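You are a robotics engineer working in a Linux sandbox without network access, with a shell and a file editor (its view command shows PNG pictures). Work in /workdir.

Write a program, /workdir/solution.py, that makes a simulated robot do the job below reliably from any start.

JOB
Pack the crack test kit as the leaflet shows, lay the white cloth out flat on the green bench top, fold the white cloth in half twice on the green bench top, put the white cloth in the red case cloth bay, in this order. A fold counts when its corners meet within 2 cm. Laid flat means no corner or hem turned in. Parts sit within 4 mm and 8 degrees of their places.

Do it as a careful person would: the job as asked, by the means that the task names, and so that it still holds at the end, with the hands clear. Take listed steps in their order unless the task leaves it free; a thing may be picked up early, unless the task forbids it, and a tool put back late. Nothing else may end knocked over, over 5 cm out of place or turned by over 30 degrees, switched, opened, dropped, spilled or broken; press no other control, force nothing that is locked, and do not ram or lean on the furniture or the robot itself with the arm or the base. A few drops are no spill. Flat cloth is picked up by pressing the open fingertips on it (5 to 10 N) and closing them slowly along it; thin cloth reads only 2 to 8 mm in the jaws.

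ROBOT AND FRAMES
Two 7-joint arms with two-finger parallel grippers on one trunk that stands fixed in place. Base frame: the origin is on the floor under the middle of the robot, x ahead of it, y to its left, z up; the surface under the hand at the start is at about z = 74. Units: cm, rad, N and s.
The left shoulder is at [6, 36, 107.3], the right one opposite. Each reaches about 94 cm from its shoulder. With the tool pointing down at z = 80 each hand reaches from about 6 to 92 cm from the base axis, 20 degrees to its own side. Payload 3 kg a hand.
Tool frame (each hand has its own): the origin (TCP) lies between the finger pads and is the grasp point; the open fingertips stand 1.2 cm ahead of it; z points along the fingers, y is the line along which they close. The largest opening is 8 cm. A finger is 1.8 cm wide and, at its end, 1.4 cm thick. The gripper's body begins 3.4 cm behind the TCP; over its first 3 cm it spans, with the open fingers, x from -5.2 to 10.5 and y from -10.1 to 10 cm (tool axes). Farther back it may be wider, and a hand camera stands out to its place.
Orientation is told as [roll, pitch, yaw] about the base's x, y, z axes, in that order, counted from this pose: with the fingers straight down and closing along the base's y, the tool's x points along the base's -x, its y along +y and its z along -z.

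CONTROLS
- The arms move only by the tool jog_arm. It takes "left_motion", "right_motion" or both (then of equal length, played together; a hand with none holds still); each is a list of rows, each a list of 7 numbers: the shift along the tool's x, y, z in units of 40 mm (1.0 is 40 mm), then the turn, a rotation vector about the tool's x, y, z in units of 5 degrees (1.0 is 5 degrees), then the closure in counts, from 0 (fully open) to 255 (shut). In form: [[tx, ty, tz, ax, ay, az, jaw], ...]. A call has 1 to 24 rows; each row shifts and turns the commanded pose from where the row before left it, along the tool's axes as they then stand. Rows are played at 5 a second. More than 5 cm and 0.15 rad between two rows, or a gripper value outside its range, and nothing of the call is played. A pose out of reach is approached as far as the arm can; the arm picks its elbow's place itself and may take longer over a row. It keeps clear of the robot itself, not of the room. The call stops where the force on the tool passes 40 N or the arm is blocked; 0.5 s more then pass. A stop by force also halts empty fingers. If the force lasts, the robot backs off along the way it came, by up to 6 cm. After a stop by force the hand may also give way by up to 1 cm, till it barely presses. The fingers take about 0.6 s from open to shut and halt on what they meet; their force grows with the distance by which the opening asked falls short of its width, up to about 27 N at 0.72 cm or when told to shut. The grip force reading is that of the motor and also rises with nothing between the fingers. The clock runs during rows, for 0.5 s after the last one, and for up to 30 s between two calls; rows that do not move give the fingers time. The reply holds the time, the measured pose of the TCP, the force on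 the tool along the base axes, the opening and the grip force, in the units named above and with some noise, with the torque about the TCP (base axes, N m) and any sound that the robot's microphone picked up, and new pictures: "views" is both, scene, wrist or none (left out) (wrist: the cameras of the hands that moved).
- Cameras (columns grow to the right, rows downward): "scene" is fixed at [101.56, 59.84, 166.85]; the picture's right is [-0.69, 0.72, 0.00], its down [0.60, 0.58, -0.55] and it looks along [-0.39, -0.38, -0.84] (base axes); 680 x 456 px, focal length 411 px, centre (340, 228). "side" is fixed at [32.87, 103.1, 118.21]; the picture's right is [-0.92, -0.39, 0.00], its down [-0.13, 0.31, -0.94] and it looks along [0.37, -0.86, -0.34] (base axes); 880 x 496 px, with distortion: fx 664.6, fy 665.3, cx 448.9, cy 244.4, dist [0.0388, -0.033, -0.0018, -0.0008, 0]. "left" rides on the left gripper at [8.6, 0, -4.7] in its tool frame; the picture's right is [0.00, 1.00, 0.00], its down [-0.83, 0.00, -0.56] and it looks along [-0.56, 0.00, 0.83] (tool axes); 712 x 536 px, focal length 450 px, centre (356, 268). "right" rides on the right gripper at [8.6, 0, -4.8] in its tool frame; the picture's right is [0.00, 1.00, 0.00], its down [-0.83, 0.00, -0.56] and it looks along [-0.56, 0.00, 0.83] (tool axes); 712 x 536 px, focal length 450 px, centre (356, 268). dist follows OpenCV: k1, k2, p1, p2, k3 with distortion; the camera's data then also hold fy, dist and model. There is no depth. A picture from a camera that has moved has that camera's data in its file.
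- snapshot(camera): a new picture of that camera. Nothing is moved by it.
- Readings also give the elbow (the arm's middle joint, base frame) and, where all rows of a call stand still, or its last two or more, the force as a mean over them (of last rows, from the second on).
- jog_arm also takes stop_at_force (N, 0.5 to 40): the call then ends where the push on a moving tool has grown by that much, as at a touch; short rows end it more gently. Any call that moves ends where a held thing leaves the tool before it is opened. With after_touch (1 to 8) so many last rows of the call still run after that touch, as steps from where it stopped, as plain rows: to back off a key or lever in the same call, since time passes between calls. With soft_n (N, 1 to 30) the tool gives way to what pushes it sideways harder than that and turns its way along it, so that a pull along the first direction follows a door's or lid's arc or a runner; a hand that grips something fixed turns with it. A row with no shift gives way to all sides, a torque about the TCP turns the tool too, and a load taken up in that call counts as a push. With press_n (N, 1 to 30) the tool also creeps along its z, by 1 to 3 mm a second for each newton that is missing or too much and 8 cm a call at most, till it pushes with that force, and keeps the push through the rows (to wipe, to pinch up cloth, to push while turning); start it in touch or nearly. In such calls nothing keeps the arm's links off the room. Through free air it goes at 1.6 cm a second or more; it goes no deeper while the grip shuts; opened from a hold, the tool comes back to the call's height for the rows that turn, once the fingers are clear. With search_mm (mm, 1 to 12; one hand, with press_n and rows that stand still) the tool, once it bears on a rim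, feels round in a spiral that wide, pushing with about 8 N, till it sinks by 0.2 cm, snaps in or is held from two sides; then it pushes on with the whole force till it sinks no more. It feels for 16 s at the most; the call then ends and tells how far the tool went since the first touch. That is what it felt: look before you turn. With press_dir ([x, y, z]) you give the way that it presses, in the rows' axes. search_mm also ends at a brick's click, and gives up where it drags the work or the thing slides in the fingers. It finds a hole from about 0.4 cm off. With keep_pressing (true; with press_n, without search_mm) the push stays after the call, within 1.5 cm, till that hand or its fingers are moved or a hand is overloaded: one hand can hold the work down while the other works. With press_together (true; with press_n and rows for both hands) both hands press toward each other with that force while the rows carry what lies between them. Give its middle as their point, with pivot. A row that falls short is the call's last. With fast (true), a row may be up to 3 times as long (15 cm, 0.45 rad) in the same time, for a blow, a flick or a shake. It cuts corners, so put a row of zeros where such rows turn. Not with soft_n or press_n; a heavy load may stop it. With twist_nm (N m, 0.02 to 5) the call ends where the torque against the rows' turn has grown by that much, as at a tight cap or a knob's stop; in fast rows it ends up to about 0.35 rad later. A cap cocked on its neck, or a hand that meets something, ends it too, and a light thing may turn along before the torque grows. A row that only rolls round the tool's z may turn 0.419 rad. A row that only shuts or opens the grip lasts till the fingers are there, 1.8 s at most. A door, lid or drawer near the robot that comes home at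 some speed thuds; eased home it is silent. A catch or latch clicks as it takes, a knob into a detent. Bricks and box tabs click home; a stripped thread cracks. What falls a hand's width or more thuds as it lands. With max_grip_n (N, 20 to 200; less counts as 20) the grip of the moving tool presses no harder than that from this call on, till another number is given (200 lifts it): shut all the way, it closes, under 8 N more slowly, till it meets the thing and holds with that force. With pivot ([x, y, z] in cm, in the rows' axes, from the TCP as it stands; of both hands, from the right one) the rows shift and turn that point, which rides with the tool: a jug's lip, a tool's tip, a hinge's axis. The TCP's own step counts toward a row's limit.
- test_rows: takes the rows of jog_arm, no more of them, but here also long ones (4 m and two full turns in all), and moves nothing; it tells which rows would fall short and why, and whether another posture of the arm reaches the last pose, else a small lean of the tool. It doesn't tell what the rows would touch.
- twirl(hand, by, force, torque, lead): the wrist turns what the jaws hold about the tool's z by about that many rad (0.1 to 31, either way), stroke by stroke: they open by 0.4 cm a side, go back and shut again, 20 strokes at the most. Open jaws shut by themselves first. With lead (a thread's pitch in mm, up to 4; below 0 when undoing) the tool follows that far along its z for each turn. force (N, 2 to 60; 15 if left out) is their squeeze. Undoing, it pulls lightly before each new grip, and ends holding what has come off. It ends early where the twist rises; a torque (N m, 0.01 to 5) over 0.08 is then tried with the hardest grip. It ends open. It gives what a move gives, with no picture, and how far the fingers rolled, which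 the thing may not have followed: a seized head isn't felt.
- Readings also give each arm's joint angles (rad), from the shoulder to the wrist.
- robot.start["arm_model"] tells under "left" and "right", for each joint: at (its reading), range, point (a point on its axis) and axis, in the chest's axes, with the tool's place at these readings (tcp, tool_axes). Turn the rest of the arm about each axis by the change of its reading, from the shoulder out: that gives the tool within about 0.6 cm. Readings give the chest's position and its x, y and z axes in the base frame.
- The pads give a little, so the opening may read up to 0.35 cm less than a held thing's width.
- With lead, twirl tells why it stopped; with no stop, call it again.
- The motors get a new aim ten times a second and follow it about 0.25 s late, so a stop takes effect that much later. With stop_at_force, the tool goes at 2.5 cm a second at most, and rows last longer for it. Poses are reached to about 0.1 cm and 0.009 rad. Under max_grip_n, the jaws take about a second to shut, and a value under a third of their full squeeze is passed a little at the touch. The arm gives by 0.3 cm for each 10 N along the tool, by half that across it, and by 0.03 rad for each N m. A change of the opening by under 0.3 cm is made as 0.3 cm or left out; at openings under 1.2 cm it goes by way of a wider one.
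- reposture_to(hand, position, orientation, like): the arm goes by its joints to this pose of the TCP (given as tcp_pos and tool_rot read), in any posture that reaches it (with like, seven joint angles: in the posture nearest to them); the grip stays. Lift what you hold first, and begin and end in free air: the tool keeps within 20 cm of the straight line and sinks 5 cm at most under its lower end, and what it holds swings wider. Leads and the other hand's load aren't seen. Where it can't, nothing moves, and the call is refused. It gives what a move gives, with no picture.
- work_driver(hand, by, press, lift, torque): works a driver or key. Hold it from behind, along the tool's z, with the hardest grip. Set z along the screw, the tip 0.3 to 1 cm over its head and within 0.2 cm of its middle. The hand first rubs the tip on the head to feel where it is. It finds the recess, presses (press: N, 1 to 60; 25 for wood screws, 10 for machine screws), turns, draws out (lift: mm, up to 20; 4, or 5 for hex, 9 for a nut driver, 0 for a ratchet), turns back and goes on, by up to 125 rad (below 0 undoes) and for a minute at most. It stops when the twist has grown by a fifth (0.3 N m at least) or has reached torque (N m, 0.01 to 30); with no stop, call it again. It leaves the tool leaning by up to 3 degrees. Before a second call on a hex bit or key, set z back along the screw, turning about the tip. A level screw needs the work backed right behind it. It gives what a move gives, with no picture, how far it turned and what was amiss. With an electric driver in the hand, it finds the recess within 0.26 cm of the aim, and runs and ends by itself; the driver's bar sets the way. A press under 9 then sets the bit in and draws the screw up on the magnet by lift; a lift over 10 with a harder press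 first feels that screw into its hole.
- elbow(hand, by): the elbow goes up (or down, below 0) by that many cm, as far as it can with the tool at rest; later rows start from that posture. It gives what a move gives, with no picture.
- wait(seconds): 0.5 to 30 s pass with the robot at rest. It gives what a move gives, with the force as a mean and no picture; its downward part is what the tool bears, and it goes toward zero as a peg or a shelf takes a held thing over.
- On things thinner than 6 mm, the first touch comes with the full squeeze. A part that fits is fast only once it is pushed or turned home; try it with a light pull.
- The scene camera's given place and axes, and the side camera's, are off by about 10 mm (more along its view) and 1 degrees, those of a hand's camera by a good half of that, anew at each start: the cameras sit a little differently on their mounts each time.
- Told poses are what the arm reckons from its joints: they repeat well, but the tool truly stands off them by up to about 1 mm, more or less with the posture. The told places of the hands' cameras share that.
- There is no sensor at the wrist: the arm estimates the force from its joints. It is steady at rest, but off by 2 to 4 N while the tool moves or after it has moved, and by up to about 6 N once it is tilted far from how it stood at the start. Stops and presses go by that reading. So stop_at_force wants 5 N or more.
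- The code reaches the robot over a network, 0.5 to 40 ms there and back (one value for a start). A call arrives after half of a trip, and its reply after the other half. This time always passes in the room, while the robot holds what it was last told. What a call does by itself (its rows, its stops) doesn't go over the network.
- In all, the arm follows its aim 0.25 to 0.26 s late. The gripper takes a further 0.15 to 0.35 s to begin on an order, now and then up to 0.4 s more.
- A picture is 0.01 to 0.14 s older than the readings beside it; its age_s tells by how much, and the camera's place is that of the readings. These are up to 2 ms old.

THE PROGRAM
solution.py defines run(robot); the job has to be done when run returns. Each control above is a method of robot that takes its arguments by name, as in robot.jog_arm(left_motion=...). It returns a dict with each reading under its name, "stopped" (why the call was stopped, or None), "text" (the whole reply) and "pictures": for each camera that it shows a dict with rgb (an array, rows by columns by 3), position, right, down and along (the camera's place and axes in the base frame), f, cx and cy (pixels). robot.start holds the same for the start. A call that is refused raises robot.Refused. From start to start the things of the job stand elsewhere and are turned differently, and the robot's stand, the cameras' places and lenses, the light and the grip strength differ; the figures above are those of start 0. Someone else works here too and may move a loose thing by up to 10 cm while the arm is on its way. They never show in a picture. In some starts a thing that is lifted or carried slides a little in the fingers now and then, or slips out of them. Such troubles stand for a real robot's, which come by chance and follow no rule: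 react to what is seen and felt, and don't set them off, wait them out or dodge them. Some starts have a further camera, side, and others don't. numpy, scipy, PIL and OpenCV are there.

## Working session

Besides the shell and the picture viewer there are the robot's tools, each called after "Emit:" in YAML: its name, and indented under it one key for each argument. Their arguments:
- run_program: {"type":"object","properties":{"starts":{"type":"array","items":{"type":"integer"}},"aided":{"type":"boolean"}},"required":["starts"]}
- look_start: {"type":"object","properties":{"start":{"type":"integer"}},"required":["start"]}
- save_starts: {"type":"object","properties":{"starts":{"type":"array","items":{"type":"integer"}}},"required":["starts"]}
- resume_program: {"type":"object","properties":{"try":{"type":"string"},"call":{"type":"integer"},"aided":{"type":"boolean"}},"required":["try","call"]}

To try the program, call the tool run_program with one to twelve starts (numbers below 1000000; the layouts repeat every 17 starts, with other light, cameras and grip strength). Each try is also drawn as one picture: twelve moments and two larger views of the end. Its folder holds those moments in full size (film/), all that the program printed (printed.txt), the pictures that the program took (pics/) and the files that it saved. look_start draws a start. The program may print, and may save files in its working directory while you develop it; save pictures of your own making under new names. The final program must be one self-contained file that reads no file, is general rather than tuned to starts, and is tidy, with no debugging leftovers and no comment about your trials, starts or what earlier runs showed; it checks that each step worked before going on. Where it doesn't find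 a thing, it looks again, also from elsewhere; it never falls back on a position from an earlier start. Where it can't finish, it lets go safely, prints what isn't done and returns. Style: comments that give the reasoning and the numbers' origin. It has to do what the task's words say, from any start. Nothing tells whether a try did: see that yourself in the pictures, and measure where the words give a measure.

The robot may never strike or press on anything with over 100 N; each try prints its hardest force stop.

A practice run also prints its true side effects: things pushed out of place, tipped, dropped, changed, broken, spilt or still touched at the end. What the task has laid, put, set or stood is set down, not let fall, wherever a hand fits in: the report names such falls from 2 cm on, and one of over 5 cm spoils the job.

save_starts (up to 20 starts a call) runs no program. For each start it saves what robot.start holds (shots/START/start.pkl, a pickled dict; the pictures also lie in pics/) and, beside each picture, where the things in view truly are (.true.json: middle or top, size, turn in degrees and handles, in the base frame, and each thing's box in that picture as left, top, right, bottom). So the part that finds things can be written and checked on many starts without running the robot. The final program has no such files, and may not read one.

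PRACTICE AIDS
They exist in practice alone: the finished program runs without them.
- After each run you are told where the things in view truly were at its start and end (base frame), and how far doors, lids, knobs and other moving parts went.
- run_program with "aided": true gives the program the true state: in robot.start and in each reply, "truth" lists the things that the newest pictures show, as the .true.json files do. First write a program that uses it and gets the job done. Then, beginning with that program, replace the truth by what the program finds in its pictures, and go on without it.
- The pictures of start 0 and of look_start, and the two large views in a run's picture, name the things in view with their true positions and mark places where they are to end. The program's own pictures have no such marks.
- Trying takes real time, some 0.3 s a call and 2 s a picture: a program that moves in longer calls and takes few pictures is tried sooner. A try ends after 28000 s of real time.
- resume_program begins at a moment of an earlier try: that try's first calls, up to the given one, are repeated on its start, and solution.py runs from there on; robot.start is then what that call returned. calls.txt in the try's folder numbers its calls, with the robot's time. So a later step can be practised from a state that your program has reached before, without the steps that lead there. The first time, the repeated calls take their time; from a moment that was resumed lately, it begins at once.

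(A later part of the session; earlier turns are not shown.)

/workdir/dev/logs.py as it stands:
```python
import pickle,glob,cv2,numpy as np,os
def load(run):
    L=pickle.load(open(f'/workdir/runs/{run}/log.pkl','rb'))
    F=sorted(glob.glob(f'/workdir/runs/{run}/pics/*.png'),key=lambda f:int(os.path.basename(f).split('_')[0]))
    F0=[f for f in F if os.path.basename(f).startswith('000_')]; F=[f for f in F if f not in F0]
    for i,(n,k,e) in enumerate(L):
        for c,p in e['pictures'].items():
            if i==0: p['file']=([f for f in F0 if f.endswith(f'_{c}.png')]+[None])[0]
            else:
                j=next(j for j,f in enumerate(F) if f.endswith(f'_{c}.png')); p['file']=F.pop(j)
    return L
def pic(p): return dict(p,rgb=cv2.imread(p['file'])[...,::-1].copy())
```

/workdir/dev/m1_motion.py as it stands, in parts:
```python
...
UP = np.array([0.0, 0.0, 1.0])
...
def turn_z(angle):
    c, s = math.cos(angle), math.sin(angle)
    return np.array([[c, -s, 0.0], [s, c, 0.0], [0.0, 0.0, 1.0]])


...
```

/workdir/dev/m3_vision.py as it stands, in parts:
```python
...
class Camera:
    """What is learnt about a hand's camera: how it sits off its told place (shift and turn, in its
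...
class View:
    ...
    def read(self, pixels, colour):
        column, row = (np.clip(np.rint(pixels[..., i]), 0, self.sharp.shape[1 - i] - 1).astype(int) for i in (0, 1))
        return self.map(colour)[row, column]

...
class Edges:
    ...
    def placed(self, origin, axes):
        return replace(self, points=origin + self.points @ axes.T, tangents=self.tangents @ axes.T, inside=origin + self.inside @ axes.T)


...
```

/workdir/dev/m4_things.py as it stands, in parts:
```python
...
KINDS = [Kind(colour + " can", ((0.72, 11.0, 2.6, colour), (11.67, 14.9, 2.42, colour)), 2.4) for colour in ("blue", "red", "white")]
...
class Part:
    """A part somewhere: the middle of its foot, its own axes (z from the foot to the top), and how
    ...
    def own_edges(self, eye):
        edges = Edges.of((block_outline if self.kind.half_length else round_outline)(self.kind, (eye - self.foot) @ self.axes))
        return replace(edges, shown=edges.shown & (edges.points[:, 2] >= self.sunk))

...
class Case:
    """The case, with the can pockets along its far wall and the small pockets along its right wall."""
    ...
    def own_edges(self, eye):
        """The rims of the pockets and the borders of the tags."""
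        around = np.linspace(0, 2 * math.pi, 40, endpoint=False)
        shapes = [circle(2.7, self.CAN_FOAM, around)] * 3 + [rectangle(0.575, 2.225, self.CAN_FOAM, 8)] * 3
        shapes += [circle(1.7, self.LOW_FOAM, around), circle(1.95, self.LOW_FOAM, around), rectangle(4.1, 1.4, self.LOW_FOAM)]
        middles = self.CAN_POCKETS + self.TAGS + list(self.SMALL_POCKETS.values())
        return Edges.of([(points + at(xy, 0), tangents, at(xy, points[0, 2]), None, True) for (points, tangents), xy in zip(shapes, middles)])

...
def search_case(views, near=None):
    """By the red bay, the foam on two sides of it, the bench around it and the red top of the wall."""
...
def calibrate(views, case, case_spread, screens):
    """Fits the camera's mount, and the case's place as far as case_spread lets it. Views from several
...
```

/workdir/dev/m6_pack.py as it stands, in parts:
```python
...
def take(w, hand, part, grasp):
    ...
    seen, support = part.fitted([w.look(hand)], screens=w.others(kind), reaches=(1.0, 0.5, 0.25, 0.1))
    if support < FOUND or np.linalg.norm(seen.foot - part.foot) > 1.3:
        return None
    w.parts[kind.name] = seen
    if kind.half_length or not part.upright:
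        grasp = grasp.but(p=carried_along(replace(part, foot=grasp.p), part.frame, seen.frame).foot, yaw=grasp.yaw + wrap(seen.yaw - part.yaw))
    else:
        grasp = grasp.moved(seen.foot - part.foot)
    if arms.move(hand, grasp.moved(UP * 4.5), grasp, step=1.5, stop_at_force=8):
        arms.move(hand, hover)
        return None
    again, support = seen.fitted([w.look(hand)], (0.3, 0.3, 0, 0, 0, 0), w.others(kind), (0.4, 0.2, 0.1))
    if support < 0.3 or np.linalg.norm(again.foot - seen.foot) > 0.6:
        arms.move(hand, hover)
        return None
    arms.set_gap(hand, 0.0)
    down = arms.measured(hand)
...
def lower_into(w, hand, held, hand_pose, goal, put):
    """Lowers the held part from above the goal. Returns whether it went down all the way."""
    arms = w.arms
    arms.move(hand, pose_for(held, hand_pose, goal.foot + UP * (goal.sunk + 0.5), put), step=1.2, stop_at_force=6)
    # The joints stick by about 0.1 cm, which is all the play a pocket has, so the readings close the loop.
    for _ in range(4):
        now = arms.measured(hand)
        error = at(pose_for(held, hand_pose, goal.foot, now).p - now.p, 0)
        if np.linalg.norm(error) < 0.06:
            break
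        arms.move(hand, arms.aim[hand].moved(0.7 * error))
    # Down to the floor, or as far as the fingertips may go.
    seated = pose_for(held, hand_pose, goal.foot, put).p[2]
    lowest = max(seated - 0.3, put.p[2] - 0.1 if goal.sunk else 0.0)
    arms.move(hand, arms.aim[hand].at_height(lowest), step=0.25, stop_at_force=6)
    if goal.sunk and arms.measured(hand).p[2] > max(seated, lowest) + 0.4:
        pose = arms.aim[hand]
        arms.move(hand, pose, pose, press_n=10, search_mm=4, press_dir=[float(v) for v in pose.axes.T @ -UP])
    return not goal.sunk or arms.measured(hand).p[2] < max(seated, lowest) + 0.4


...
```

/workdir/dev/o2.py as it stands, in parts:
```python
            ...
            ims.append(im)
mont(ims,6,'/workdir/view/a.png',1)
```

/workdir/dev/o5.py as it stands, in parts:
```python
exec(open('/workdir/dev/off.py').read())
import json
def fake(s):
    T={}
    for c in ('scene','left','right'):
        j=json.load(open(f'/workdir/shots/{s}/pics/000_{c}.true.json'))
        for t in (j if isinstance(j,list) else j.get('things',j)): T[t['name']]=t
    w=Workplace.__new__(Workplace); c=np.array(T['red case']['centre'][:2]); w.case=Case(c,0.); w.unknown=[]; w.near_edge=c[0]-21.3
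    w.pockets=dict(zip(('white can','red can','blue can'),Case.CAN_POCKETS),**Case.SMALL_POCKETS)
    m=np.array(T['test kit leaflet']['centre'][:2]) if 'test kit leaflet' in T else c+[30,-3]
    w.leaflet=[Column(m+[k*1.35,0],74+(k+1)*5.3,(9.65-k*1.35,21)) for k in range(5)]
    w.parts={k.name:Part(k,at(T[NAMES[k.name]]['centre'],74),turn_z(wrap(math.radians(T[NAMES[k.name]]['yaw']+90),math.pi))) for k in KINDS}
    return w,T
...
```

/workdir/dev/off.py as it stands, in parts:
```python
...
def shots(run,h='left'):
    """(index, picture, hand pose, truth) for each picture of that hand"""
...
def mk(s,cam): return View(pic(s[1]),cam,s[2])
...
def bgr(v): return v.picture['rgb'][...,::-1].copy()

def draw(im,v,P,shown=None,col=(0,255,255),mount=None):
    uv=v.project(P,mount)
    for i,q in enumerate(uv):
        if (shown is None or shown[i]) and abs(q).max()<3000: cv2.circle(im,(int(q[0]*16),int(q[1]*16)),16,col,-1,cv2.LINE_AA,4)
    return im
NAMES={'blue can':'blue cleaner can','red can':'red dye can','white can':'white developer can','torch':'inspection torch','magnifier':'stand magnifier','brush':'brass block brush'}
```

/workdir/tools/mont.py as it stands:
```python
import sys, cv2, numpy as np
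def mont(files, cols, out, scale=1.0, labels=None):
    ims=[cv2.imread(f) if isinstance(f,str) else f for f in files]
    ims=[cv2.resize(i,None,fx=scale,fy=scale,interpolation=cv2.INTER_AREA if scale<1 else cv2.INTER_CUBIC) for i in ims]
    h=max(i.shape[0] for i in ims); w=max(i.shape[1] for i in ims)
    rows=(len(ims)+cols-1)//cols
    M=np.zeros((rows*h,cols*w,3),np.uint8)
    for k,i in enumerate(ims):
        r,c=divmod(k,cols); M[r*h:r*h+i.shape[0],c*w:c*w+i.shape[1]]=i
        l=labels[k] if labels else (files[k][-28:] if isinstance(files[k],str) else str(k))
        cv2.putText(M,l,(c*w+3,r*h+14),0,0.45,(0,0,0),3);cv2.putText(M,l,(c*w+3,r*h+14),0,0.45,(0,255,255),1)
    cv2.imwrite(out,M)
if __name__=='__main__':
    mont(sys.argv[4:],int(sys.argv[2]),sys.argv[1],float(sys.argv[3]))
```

```bash
cd /workdir; cat > tools/calls.py <<'E'
import sys,pickle,glob,numpy as np
run,a,b=sys.argv[1],int(sys.argv[2]),int(sys.argv[3]); h=sys.argv[4] if len(sys.argv)>4 else 'left'; name=sys.argv[5] if len(sys.argv)>5 else None
L=pickle.load(open(glob.glob(f'/workdir/runs/{run}')[0]+'/log.pkl','rb'))
for i in range(a,min(b+1,len(L))):
    n,k,e=L[i]; o={x:y for x,y in k.items() if 'motion' not in x and x!='press_dir'}
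    rows=max([len(v) for x,v in k.items() if 'motion' in x]+[0])
    s=f"{i} {n[:4]} {rows} {list(o.values()) or ''} t{e.get('t','')}"
    for hh in (['left','right'] if h=='both' else [h]):
      if hh+'_tcp_pos' in e: s+=f" {e[hh+'_tcp_pos']} {np.round(e[hh+'_tool_rot'],2).tolist()} F{e[hh+'_wrist_force']} w{e[hh+'_width']} g{e[hh+'_grip_force']}"
    if e.get('stopped'): s+=' STOP'
    for t in e.get('truth') or []:
        if name and name in t['name']: s+=f" T{t.get('own_corners') or t['centre']} {t.get('tilt',t.get('lies_open'))}"
    print(s)
E
python tools/calls.py 044_start29 45 48 left red\ dye; python tools/calls.py 044_start29 83 86 left white\ dev;  python tools/calls.py 044_start21 39 60 left blue; python tools/calls.py 044_start21 129 132 left brush; python tools/calls.py 044_start21 147 152 left brush;  python tools/calls.py 044_start23 97 104 left magn
```

```text
45 snap 0 ['left'] t T[54.6, 13.9, 81.5] 0
46 jog_ 1  t95.8 [54.4, 14.1, 86.43] [0.01, 0.0, -0.7] F[-0.1, 0.7, 1.1] w5.04 g44.3 T[54.6, 14.0, 81.5] 0
47 jog_ 3  t97.5 [54.42, 14.16, 89.49] [0.0, 0.01, -0.7] F[0.2, 0.5, 0.3] w4.73 g39.9 T[54.5, 14.1, 81.5] 0
48 snap 0 ['left'] t T[54.5, 14.1, 81.5] 0
83 snap 0 ['left'] t T[75.8, 12.4, 81.5] 0
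84 jog_ 1  t151.6 [75.62, 12.53, 86.58] [0.0, 0.0, -0.7] F[0.1, 0.5, 1.6] w4.95 g44.4 T[75.8, 12.4, 81.5] 0
85 jog_ 3  t152.7 [75.64, 12.48, 89.63] [0.0, 0.0, -0.7] F[0.5, 0.4, 0.8] w4.77 g36.1 T[75.7, 12.5, 81.5] 0
86 snap 0 ['left'] t T[75.7, 12.5, 81.5] 0
39 snap 0 ['left'] t T[67.6, 40.4, 88.5] 1
40 jog_ 3 [6] t91.2 [67.71, 40.26, 91.1] [0.0, -0.0, -0.3] F[-0.5, 1.1, -2.7] w4.83 g26.7 T[67.7, 40.3, 85.9] 1
41 jog_ 1  t91.9 [67.71, 40.24, 91.08] [0.0, -0.0, -0.3] F[-0.6, 1.2, -2.8] w4.83 g26.9 T[67.7, 40.3, 85.9] 1
42 jog_ 1  t92.6 [67.71, 40.37, 91.09] [0.0, -0.0, -0.3] F[-1.4, 0.0, -1.7] w4.83 g27.0 T[67.7, 40.5, 85.9] 1
43 jog_ 18 [6] t94.1 [67.67, 40.41, 90.64] [0.0, -0.0, -0.3] F[-1.4, -0.6, -1.0] w4.83 g27.2 STOP T[67.7, 40.5, 85.5] 1
44 jog_ 2 [10, 4] t111.3 [67.72, 40.43, 90.73] [-0.01, 0.0, -0.28] F[-3.6, -0.8, 6.3] w4.81 g26.1 T[67.7, 40.5, 85.4] 1
45 jog_ 4  t112.6 [67.8, 40.28, 93.39] [0.02, -0.0, -0.29] F[0.2, 1.1, -1.3] w4.81 g26.9 T[67.8, 40.4, 88.1] 2
46 snap 0 ['left'] t T[67.8, 40.4, 88.1] 2
47 jog_ 2 [6] t114.3 [67.75, 40.31, 91.09] [-0.0, -0.0, -0.29] F[-1.1, 0.4, -0.8] w4.81 g26.2 T[67.7, 40.4, 85.8] 2
48 jog_ 1  t115.0 [67.75, 40.49, 91.12] [-0.0, -0.0, -0.29] F[-1.6, -1.0, -0.4] w4.81 g26.5 T[67.7, 40.5, 85.8] 2
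49 jog_ 1  t115.7 [67.74, 40.32, 91.08] [-0.0, -0.0, -0.29] F[-1.6, 0.0, -1.3] w4.81 g26.1 T[67.7, 40.4, 85.8] 2
50 jog_ 1  t116.5 [67.69, 40.41, 91.12] [-0.0, -0.0, -0.29] F[-1.7, 0.5, -1.8] w4.81 g26.4 T[67.7, 40.5, 85.8] 2
51 jog_ 18 [6] t117.7 [67.69, 40.41, 90.71] [-0.0, -0.0, -0.29] F[0.2, 0.5, 0.0] w4.81 g26.4 STOP T[67.7, 40.5, 85.4] 2
52 jog_ 2 [10, 4] t134.9 [67.27, 40.31, 90.69] [-0.0, -0.01, -0.28] F[-0.2, 1.5, 5.8] w4.81 g26.1 T[67.4, 40.4, 85.4] 3
53 jog_ 4  t136.2 [67.66, 40.28, 93.12] [-0.0, 0.01, -0.3] F[-1.4, -0.6, -1.2] w4.81 g26.0 T[67.7, 40.4, 87.8] 2
54 snap 0 ['left'] t T[67.7, 40.4, 87.8] 2
55 jog_ 2 [6] t137.7 [67.6, 40.37, 91.15] [-0.0, 0.01, -0.3] F[-0.4, -0.4, -2.1] w4.81 g26.3 T[67.7, 40.4, 85.9] 2
56 jog_ 1  t138.4 [67.81, 40.36, 91.11] [-0.0, 0.01, -0.3] F[-0.7, 0.1, -2.0] w4.81 g26.2 T[67.8, 40.4, 85.8] 2
57 jog_ 18 [6] t139.8 [67.77, 40.4, 90.74] [0.0, 0.01, -0.3] F[-0.5, -0.1, -0.6] w4.81 g26.1 STOP T[67.8, 40.5, 85.5] 2
58 jog_ 2 [10, 4] t155.8 [67.58, 40.52, 87.24] [-0.02, 0.03, -0.3] F[0.4, 0.5, -0.7] w4.81 g26.2 STOP T[67.4, 40.5, 82.0] 1
59 jog_ 1  t157.3 [67.57, 40.54, 87.25] [-0.02, 0.03, -0.3] F[0.4, 0.6, -0.6] w5.6 g0.0 T[67.5, 40.4, 81.9] 0
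60 jog_ 3  t158.4 [67.56, 40.57, 93.17] [-0.02, 0.03, -0.3] F[0.8, -0.5, -0.5] w5.6 g0.1 T[67.5, 40.4, 81.9] 0
129 jog_ 19  t259.7 [52.89, -4.64, 82.32] [-0.0, 0.0, 1.05] F[-1.5, -0.1, -0.3] w8.0 g0.0 T[52.8, -4.5, 76.0] 0
130 snap 0 ['left'] t T[52.8, -4.5, 76.0] 0
131 jog_ 5 [8] t262.8 [52.8, -4.69, 76.34] [-0.0, 0.0, 1.05] F[-1.8, 0.4, -0.1] w4.16 g0.1 T[52.8, -4.5, 76.0] 0
132 snap 0 ['left'] t T[52.8, -4.5, 76.0] 0
147 snap 0 ['left'] t T[52.8, -4.5, 76.0] 0
148 jog_ 1  t289.2 [52.76, -4.75, 76.34] [-0.01, 0.01, 1.06] F[0.1, -0.2, -0.4] w2.56 g28.6 T[52.9, -4.5, 76.0] 0
149 jog_ 3  t290.4 [52.74, -4.74, 79.3] [-0.0, 0.01, 1.06] F[-0.3, 1.0, -1.7] w2.56 g28.0 T[52.9, -4.5, 79.0] 0
150 snap 0 ['left'] t T[52.9, -4.5, 79.0] 0
151 jog_ 12 [6] t294.3 [52.78, -4.77, 76.34] [-0.0, 0.01, 1.06] F[-0.9, 2.1, -0.1] w2.56 g27.6 T[52.9, -4.6, 76.0] 0
152 jog_ 1  t295.4 [52.78, -4.76, 76.34] [-0.0, 0.01, 1.06] F[-1.0, 2.2, -0.1] w5.07 g0.1 T[52.9, -4.6, 76.0] 0
97 jog_ 1  t169.4 [58.0, 0.58, 77.42] [0.0, -0.44, -0.3] F[1.0, 0.0, 1.9] w3.08 g45.3 T[58.0, 0.6, 76.3] 0
98 jog_ 3  t170.6 [58.0, 0.58, 80.5] [0.0, -0.44, -0.3] F[-0.6, 0.4, 0.3] w2.87 g45.6 T[58.2, 0.6, 78.9] 0
99 snap 0 ['left'] t T[58.2, 0.6, 78.9] 0
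100 jog_ 11  t174.6 [58.33, 23.57, 83.38] [0.0, -0.45, -0.5] F[0.7, 0.6, 0.6] w2.83 g44.9 T[58.5, 23.5, 80.9] 0
101 snap 0 ['left'] t T[58.5, 23.6, 80.8] 0
102 jog_ 3 [6] t177.1 [58.34, 23.67, 80.88] [0.0, -0.45, -0.5] F[1.8, -0.3, 1.4] w2.83 g45.0 T[58.6, 23.6, 78.4] 0
103 jog_ 12 [6] t179.7 [58.37, 23.68, 79.21] [0.0, -0.45, -0.5] F[0.2, 1.3, 1.3] w2.83 g45.7 STOP T[58.6, 23.6, 76.7] 0
104 jog_ 2 [10, 4] t196.8 [58.29, 23.54, 79.13] [0.03, -0.46, -0.47] F[1.3, -0.6, 9.1] w2.83 g44.9 T[58.5, 23.5, 76.7] 1
```

```bash
cd /workdir; cat >> dev/off.py <<'E'
def mounts(run):
    import re
    for l in open(f'/workdir/runs/{run}/notes.txt'):
        if 'mounts' in l: return [np.array(m.split(),float) for m in re.findall(r'\[([^\]]*)\]',l)[1:]]
def calib(run):
    """left camera, case: calibrated offline from the first five views (cached)"""
    import pickle,os
    f=f'/tmp/cal_{run}.pkl'; S=shots(run); cam=Camera(); V=[mk(x,cam) for x in S[1:6]]
    if not os.path.exists(f):
        case,_=calibrate(V,search_case(V[:1])[0],(1,1,.05),()); m=cam.mount
        R=shots(run,'right'); rc=Camera()
        if len(R)>2: calibrate([mk(x,rc) for x in R[1:3]],case,(0,0,0),())
        pickle.dump((m,case.middle,case.yaw,rc.mount,rc.bench),open(f,'wb'))
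    m,c,y,rm,rb=pickle.load(open(f,'rb')); cam.mount=m; rc=Camera(); rc.mount=rm; rc.bench=rb
    return cam,Case(c,y),rc
def tpart(k,t): return Part(k,np.array(t['centre'])-UP*t['size'][2]/2,turn_z(math.radians(t['yaw']+90)))
def overlay(v,p,im=None,col=(0,255,255)):
    E=p.own_edges(v.eye).placed(*p.frame); return draw(bgr(v) if im is None else im,v,E.points,E.shown,col)
E
python - <<'E'
exec(open('/workdir/dev/off.py').read())
ims=[]
for s,idx,k in [(21,132,5),(21,150,5),(17,None,5),(22,108,4),(22,110,4),(26,144,4)]:
    run=f'044_start{s}'; cam,case,_=calib(run); S=shots(run); k=KINDS[k]
    x=next(x for x in S if x[0]>=idx) if idx else [x for x in S if abs(x[2].gap-2.55)<.1][-1]
    v=mk(x,cam); p=tpart(k,x[3][NAMES[k.name]]); p=replace(p,sunk=2.0 if k.name=='magnifier' else 0); ims.append(overlay(v,p))
mont(ims,3,'/workdir/view/a.png',.75)
import pickle
for run in sorted(glob.glob('/workdir/runs/044*')):
    L=pickle.load(open(run+'/log.pkl','rb')); c=None; txt=run[-2:]
    for i,(n,k,e) in enumerate(L):
        for t in e.get('truth') or []:
            if t['name']=='red case': c=np.array(t['centre'][:2])
        if n=='jog_arm' and k.get('stop_at_force')==6 and abs(np.linalg.norm(k['left_motion'][0][:3])*4-.24)<.03 and e['left_tcp_pos'][1]>c[1]-15:
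            T=L[i-1][2]['truth']; p=np.array(e['left_tcp_pos'][:2]); t=min([t for t in T if t['name'] in NAMES.values()],key=lambda t:np.linalg.norm(t['centre'][:2]-p))
            P=np.array(Case.CAN_POCKETS+list(Case.SMALL_POCKETS.values())); d=t['centre'][:2]-c-P; d=d[np.linalg.norm(d,axis=1).argmin()]
            txt+=' %s%s'%(t['name'].split()[-1][0],str(np.round(d*10,1).tolist()).replace(' ',''))+('S%.0f'%(L[i+1][2]['t']-e['t']) if 'search_mm' in L[i+1][1] else '')
    print(txt)
E
```

```text
17 c[1.0,2.5]S13 c[1.0,-0.5] c[1.0,-0.5] t[2.0,-0.3]S18 m[2.0,-1.3]S8 b[-0.1,-0.3]
19 c[0.0,-0.5] c[0.0,-0.5] c[1.0,0.5] t[0.0,-1.3] m[0.0,-0.3]
21 c[2.0,0.5]S17 c[2.0,0.5]S17 c[3.0,-0.5]S16 c[1.0,-0.5] c[1.0,-0.5] t[1.0,0.7] m[1.0,-0.3]
22 c[0.0,0.5] c[1.0,0.5] c[1.0,-0.5] t[0.0,-0.3] m[0.0,-0.3]
23 c[2.0,1.5] c[1.0,-0.5] c[1.0,-0.5] t[0.0,0.7] m[1.0,-0.3]S17 m[-12.0,3.7]S17
26 c[1.0,0.5] c[0.0,0.5] c[1.0,-0.5] t[1.0,1.7] m[1.0,-1.3]
27 c[0.0,0.5] c[0.0,-0.5] c[1.0,-0.5] t[0.0,-0.3] m[0.0,-0.3] b[-0.1,-0.3]
28 c[0.0,-0.5] c[0.0,0.5] c[0.0,-0.5] t[1.0,-0.3] m[1.0,-1.3]S6
29 c[1.0,0.5] c[1.0,0.5] c[1.0,-0.5] t[0.0,0.7] m[1.0,0.7]
31 c[1.0,-0.5] c[1.0,0.5] c[1.0,-0.5] t[1.0,-0.3] m[2.0,-0.3]S7
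32 c[1.0,1.5] c[1.0,1.5] c[1.0,0.5] m[1.0,-0.3]
33 c[1.0,0.5] c[1.0,0.5] c[-1.0,2.5] t[0.0,0.7] m[1.0,-0.3] b[-0.1,-0.3]
```

View /workdir/view/a.png

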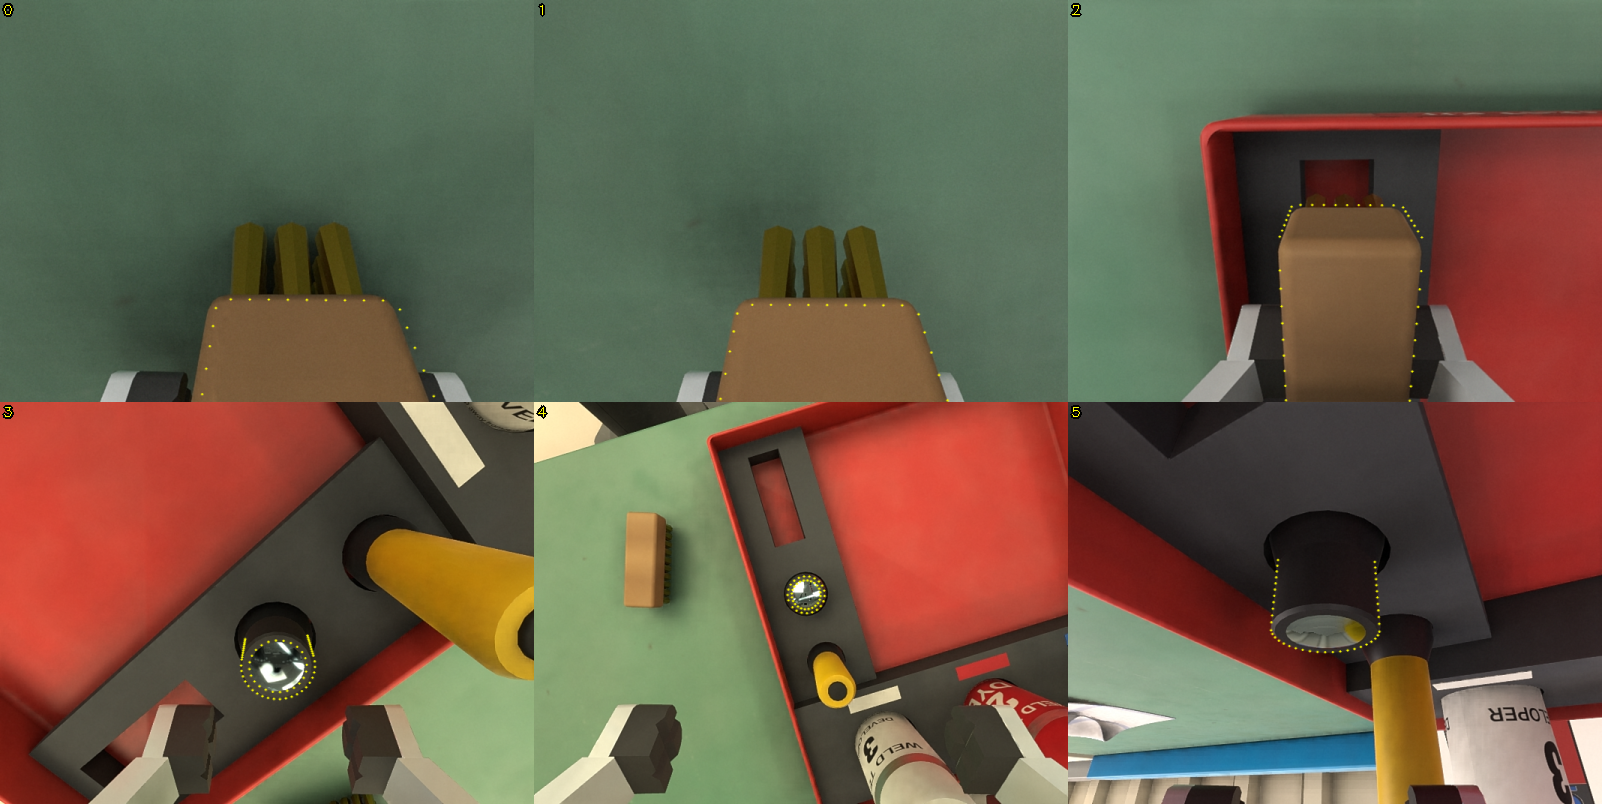

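```bash
cd /workdir && wc -l dev/m*.py && cat dev/m1_motion.py dev/m2_room.py
```

```text
  154 dev/m1_motion.py
  111 dev/m2_room.py
  168 dev/m3_vision.py
  301 dev/m4_things.py
  133 dev/m5_place.py
  233 dev/m6_pack.py
 1100 total
import math
from dataclasses import dataclass, replace

import cv2
import numpy as np
from scipy import ndimage
from scipy.optimize import least_squares
from scipy.spatial.transform import Rotation

BENCH_Z = 74.0
HANDS = ("left", "right")
SHOULDER = {"left": np.array([6.0, 36.0, 107.3]), "right": np.array([6.0, -36.0, 107.3])}
TOOL_DOWN = np.diag([-1.0, 1.0, -1.0])
UP = np.array([0.0, 0.0, 1.0])
FINGERTIP = 1.2


class Unfinished(Exception):
    """A step cannot be completed."""


def unit(v):
    v = np.asarray(v, float)
    return v / np.maximum(np.linalg.norm(v, axis=-1, keepdims=True), 1e-9)


def heading(angle):
    return np.array([math.cos(angle), math.sin(angle)])


def wrap(angle, period=2 * math.pi):
    return (angle + period / 2) % period - period / 2


def at(xy, z):
    return np.array([xy[0], xy[1], z], float)


def turn_z(angle):
    c, s = math.cos(angle), math.sin(angle)
    return np.array([[c, -s, 0.0], [s, c, 0.0], [0.0, 0.0, 1.0]])


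@dataclass(frozen=True)
class Pose:
    """A tool pose: place of the TCP, heading, forward tilt of the fingers, sideways roll, opening."""
    p: np.ndarray
    yaw: float = 0.0
    tilt: float = 0.0
    roll: float = 0.0
    gap: float = 8.0

    @property
    def axes(self):
        angles = np.stack(np.broadcast_arrays(self.roll, -self.tilt, self.yaw), -1)
        return Rotation.from_euler("xyz", angles).as_matrix() @ TOOL_DOWN

    def but(self, **changes):
        return replace(self, **changes)

    def moved(self, by):
        return replace(self, p=self.p + by)

    def at_height(self, z):
        return replace(self, p=at(self.p, z))

    def toward(self, other, share):
        return Pose(*(a + (b - a) * share for a, b in zip(
            (self.p, self.yaw, self.tilt, self.roll, self.gap),
            (other.p, other.yaw, other.tilt, other.roll, other.gap))))


class Arms:
    def __init__(self, robot):
        self.robot = robot
        self.reply = robot.start
        self.aim = {}
        for hand in HANDS:
            self.aim[hand] = Pose(np.zeros(3))
            gap = 0.0 if self.reply[hand + "_grip_force"] > 5 else min(8.0, self.width(hand) + 0.02)
            self.aim[hand] = self.measured(hand).but(gap=gap)

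    def width(self, hand):
        return self.reply[hand + "_width"]

    def force(self, hand):
        return np.array(self.reply.get(hand + "_mean force", self.reply[hand + "_wrist_force"]), float)

    def measured(self, hand):
        roll, pitch, yaw = self.reply[hand + "_tool_rot"]
        aim = self.aim[hand]
        return Pose(np.array(self.reply[hand + "_tcp_pos"], float), aim.yaw + wrap(yaw - aim.yaw), -pitch, roll, aim.gap)

    def _steps(self, paths, step, turn):
        now = {hand: self.aim[hand] for hand in paths}
        steps = []
        for goals in zip(*paths.values()):
            goals = dict(zip(paths, goals))
            count = 1
            for hand, goal in goals.items():
                a = now[hand]
                angle = math.hypot(abs(goal.yaw - a.yaw) + abs(goal.roll - a.roll), goal.tilt - a.tilt)
                count = max(count, math.ceil(np.linalg.norm(goal.p - a.p) / step - 1e-6), math.ceil(angle / turn))
            steps += [{hand: now[hand].toward(goals[hand], i / count) for hand in goals} for i in range(1, count + 1)]
            now = goals
        return steps

    def _rows(self, hand, steps):
        rows, before = [], self.aim[hand]
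        for poses in steps:
            pose, axes = poses[hand], before.axes
            turn = Rotation.from_matrix(axes.T @ pose.axes).as_rotvec(degrees=True)
            closure = min(255.0, max(0.0, 255 * (1 - pose.gap / 8)))
            rows.append([float(v) for v in (*(axes.T @ (pose.p - before.p) / 4), *(turn / 5), closure)])
            before = pose
        return rows

    def _follow(self, hand, now):
        """Where the arm fell short or crept, later rows count from where it is. Errors under 0.25 cm
        and 0.013 rad are only the joints' friction, and the command itself is still the aim."""
        aim = self.aim[hand]
        if np.linalg.norm(aim.p - now.p) > 0.25:
            aim = aim.but(p=now.p)
        if Rotation.from_matrix(aim.axes.T @ now.axes).magnitude() > 0.013:
            aim = now.but(p=aim.p)
        self.aim[hand] = aim

    def play(self, paths, step=4.0, turn=0.13, **options):
        """Moves the hands through their lists of poses, in step. Returns why it stopped, or None."""
        steps = self._steps(paths, step, turn)
        for first in range(0, len(steps), 24):
            chunk = steps[first:first + 24]
            lines = {hand: [self.aim[hand]] + [poses[hand] for poses in chunk] for hand in paths}
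            self.reply = self.robot.jog_arm(**{hand + "_motion": self._rows(hand, chunk) for hand in paths}, **options)
            stopped = self.reply["stopped"]
            if "press_n" not in options and any(np.linalg.norm(self.measured(hand).p - line[-1].p) > 2.0 for hand, line in lines.items()):
                stopped = stopped or "the arm fell short"
            for hand, line in lines.items():
                self.aim[hand] = line[-1]
                now = self.measured(hand)
                if stopped:
                    fine = [a.toward(b, s) for a, b in zip(line, line[1:]) for s in np.linspace(0, 1, 11)]
                    self.aim[hand] = min(fine, key=lambda q: np.linalg.norm(q.p - now.p) + 5 * abs(q.yaw - now.yaw) + 5 * abs(q.tilt - now.tilt))
                self._follow(hand, now)
            if stopped:
                return stopped
        return None

    def move(self, hand, *poses, **options):
        return self.play({hand: list(poses)}, **options)

    def set_gap(self, hand, gap, **options):
        self.aim[hand] = self.aim[hand].but(gap=gap)
        return self.move(hand, self.aim[hand], **options)


# ---------------------------------------------------------------- reach and clearance

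@dataclass(frozen=True)
class Column:
    """An obstacle that stands on the bench: a box with rounded corners, up to the height top."""
    middle: np.ndarray
    top: float
    half: tuple = (0.0, 0.0)
    radius: float = 0.0
    yaw: float = 0.0

    def distance(self, points):
        local = np.abs((points[..., :2] - self.middle) @ turn_z(self.yaw)[:2, :2]) - self.half
        beside = np.linalg.norm(np.maximum(local, 0), axis=-1) + np.minimum(local.max(-1), 0) - self.radius
        above = points[..., 2] - self.top
        return np.hypot(np.maximum(beside, 0), np.maximum(above, 0)) + np.minimum(np.maximum(beside, above), 0)


def lattice(*axes):
    return np.stack(np.meshgrid(*axes, indexing="ij"), -1).reshape(-1, len(axes))


# The rigid part of the hand in the tool frame: body, connector, camera with its bracket.
HAND_POINTS = np.vstack([lattice([-1.7, 1.7], np.linspace(-10.3, 10.3, 11), [-3.4]),
                         lattice([-2.4, 2.4], np.linspace(-10.3, 10.3, 11), [-5.5, -9.5]),
                         lattice([-3.2, 3.2], np.linspace(-10.0, 10.0, 7), [-13.0]),
                         lattice([-5.2, -3.6], [-1.5, 0.0, 1.5], [-4.0, -6.3, -8.6]),
                         lattice([7.4, 9.2, 11.1], [-2.1, 0.0, 2.1], [-4.7, -6.7, -8.8]),
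                         lattice([4.8], [-2.0, 2.0], [-7.0])])


def finger_points(gap):
    section = np.array([[0.0, 1.2], [1.4, 1.2], [1.4, -0.3], [2.0, -1.5], [2.6, -2.7]])
    return np.array([[x, side * (gap / 2 + y), z] for x in (-0.9, 0.9) for side in (-1, 1) for y, z in section])


def dot(a, b):
    return (a * b).sum(-1)


class Postures:
    """How an arm stands, elbow up, for each of a list of tool poses (link lengths from arm_model)."""

    def __init__(self, hand, poses):
        p, yaw, tilt, roll = (np.array(v) for v in zip(*((q.p, q.yaw, q.tilt, q.roll) for q in poses)))
        self.p, self.axes, self.gap = p, Pose(p, yaw, tilt, roll).axes, max(q.gap for q in poses)
        fingers = self.axes[..., 2]
        flange = p - 20.7 * fingers
        wrist = flange + 8.8 * unit(SHOULDER[hand] - flange)
        for _ in range(3):
            span = np.linalg.norm(wrist - SHOULDER[hand], axis=-1)
            line = unit(wrist - SHOULDER[hand])
            left = unit(np.cross(UP, line))
            # Upper arm (32.7) and forearm (39.3) form a triangle; the forearm's axis is 0.21 rad steeper.
            drop = np.arccos(np.clip((39.3 ** 2 + span ** 2 - 32.7 ** 2) / (78.6 * span), -1, 1))[:, None] + 0.21
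            forearm = np.cos(drop) * line - np.sin(drop) * np.cross(line, left)
            hinge = np.cross(forearm, fingers)
            # The wrist's hinge is square to forearm and fingers. It stays level when they are in line.
            level = np.abs(dot(fingers, left)) < 0.15
            across = unit(np.where(level[:, None], left - dot(left, fingers)[:, None] * fingers, hinge))
            wrist = flange - 8.8 * np.cross(fingers, across)
        twist = yaw + wrap(np.arctan2(-dot(across, self.axes[..., 0]), dot(across, self.axes[..., 1])) - yaw)
        twist *= 1 if hand == "left" else -1
        bend = np.arctan2(dot(hinge, across), dot(forearm, fingers))
        # Margins in cm (a rad counts 10): elbow stretched or folded, the last joint's ends, wrist bent
        # too far either way, and a hinge that stands on end.
        self.spare = np.min([71.3 - span, span - 27.0, 10 * (1.9 - twist), 10 * (twist + 3.45), 10 * (2.25 - bend),
                             10 * (bend - np.where(level, -0.3, 0.3)), 10 * dot(across, left) - 2], axis=0)
        # Balls that cover the wrist, its housing (13 cm to the arm's left) and the forearm.
        back, side, self.radii = np.array([(0, 0, 5.6), (0, 4, 5.3), (0, 8.5, 5.0), (7, 8, 4.2), (14, 7, 4.0),
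                                           (20, 3, 5.5), (27, 0, 6.0)]).T
        self.balls = wrist[:, None] - back[:, None] * forearm[:, None] + side[:, None] * across[:, None]

    def clearance(self, columns, load=None):
        """The least distance of the arm, and of a load's points (tool frame), from the obstacles.
        These are solid down to the bench, so a clear pose can also be reached straight from above."""
        local = np.vstack([HAND_POINTS, finger_points(self.gap)] + ([] if load is None else [load]))
        points = np.concatenate([self.p[:, None] + local @ self.axes.transpose(0, 2, 1), self.balls], 1)
        radii = np.r_[np.zeros(len(local)), self.radii]
        over_bench = points[:, :len(HAND_POINTS), 2].min(1) - BENCH_Z
        return np.min([over_bench] + [(column.distance(points) - radii).min(1) for column in columns], axis=0)


def between(a, b):
    count = math.ceil(max(np.linalg.norm(b.p - a.p) / 2.0, abs(b.yaw - a.yaw) / 0.2, abs(b.tilt - a.tilt) / 0.2, 1))
    return [a.toward(b, i / count) for i in range(count + 1)]


def route(hand, start, goal, columns, load=None, margin=1.5):
    """Up, across and down: the lowest way that clears everything by the margin."""
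    options = []
    for z in np.arange(min(start.p[2], goal.p[2]), max(start.p[2], goal.p[2], 120.0) + 1, 1.5):
        ends = [q.at_height(max(z, q.p[2])) for q in (start, goal)]
        options.append((Postures(hand, between(*ends)).clearance(columns, load).min(), ends))
        if options[-1][0] >= margin:
            break
    return max(options, key=lambda option: option[0])[1] + [goal]


CAMERA_PLACE = np.array([8.6, 0.0, -4.75])
CAMERA_AXIS = np.array([-0.556, 0.0, 0.831])
CAMERA_SLANT = 0.59


def looking(hand, xy, distance, yaw):
    """The pose from which the hand's camera sees xy in its middle, as steeply as the arm allows."""
    poses = [Pose(np.zeros(3), yaw, slant - CAMERA_SLANT) for slant in sorted(np.arange(-0.4, 0.91, 0.05), key=abs)]
    poses = [q.but(p=at(xy, BENCH_Z) - q.axes @ (CAMERA_PLACE + distance * CAMERA_AXIS)) for q in poses]
    return poses[np.argmax(np.minimum(Postures(hand, poses).spare, 1.0))]
```

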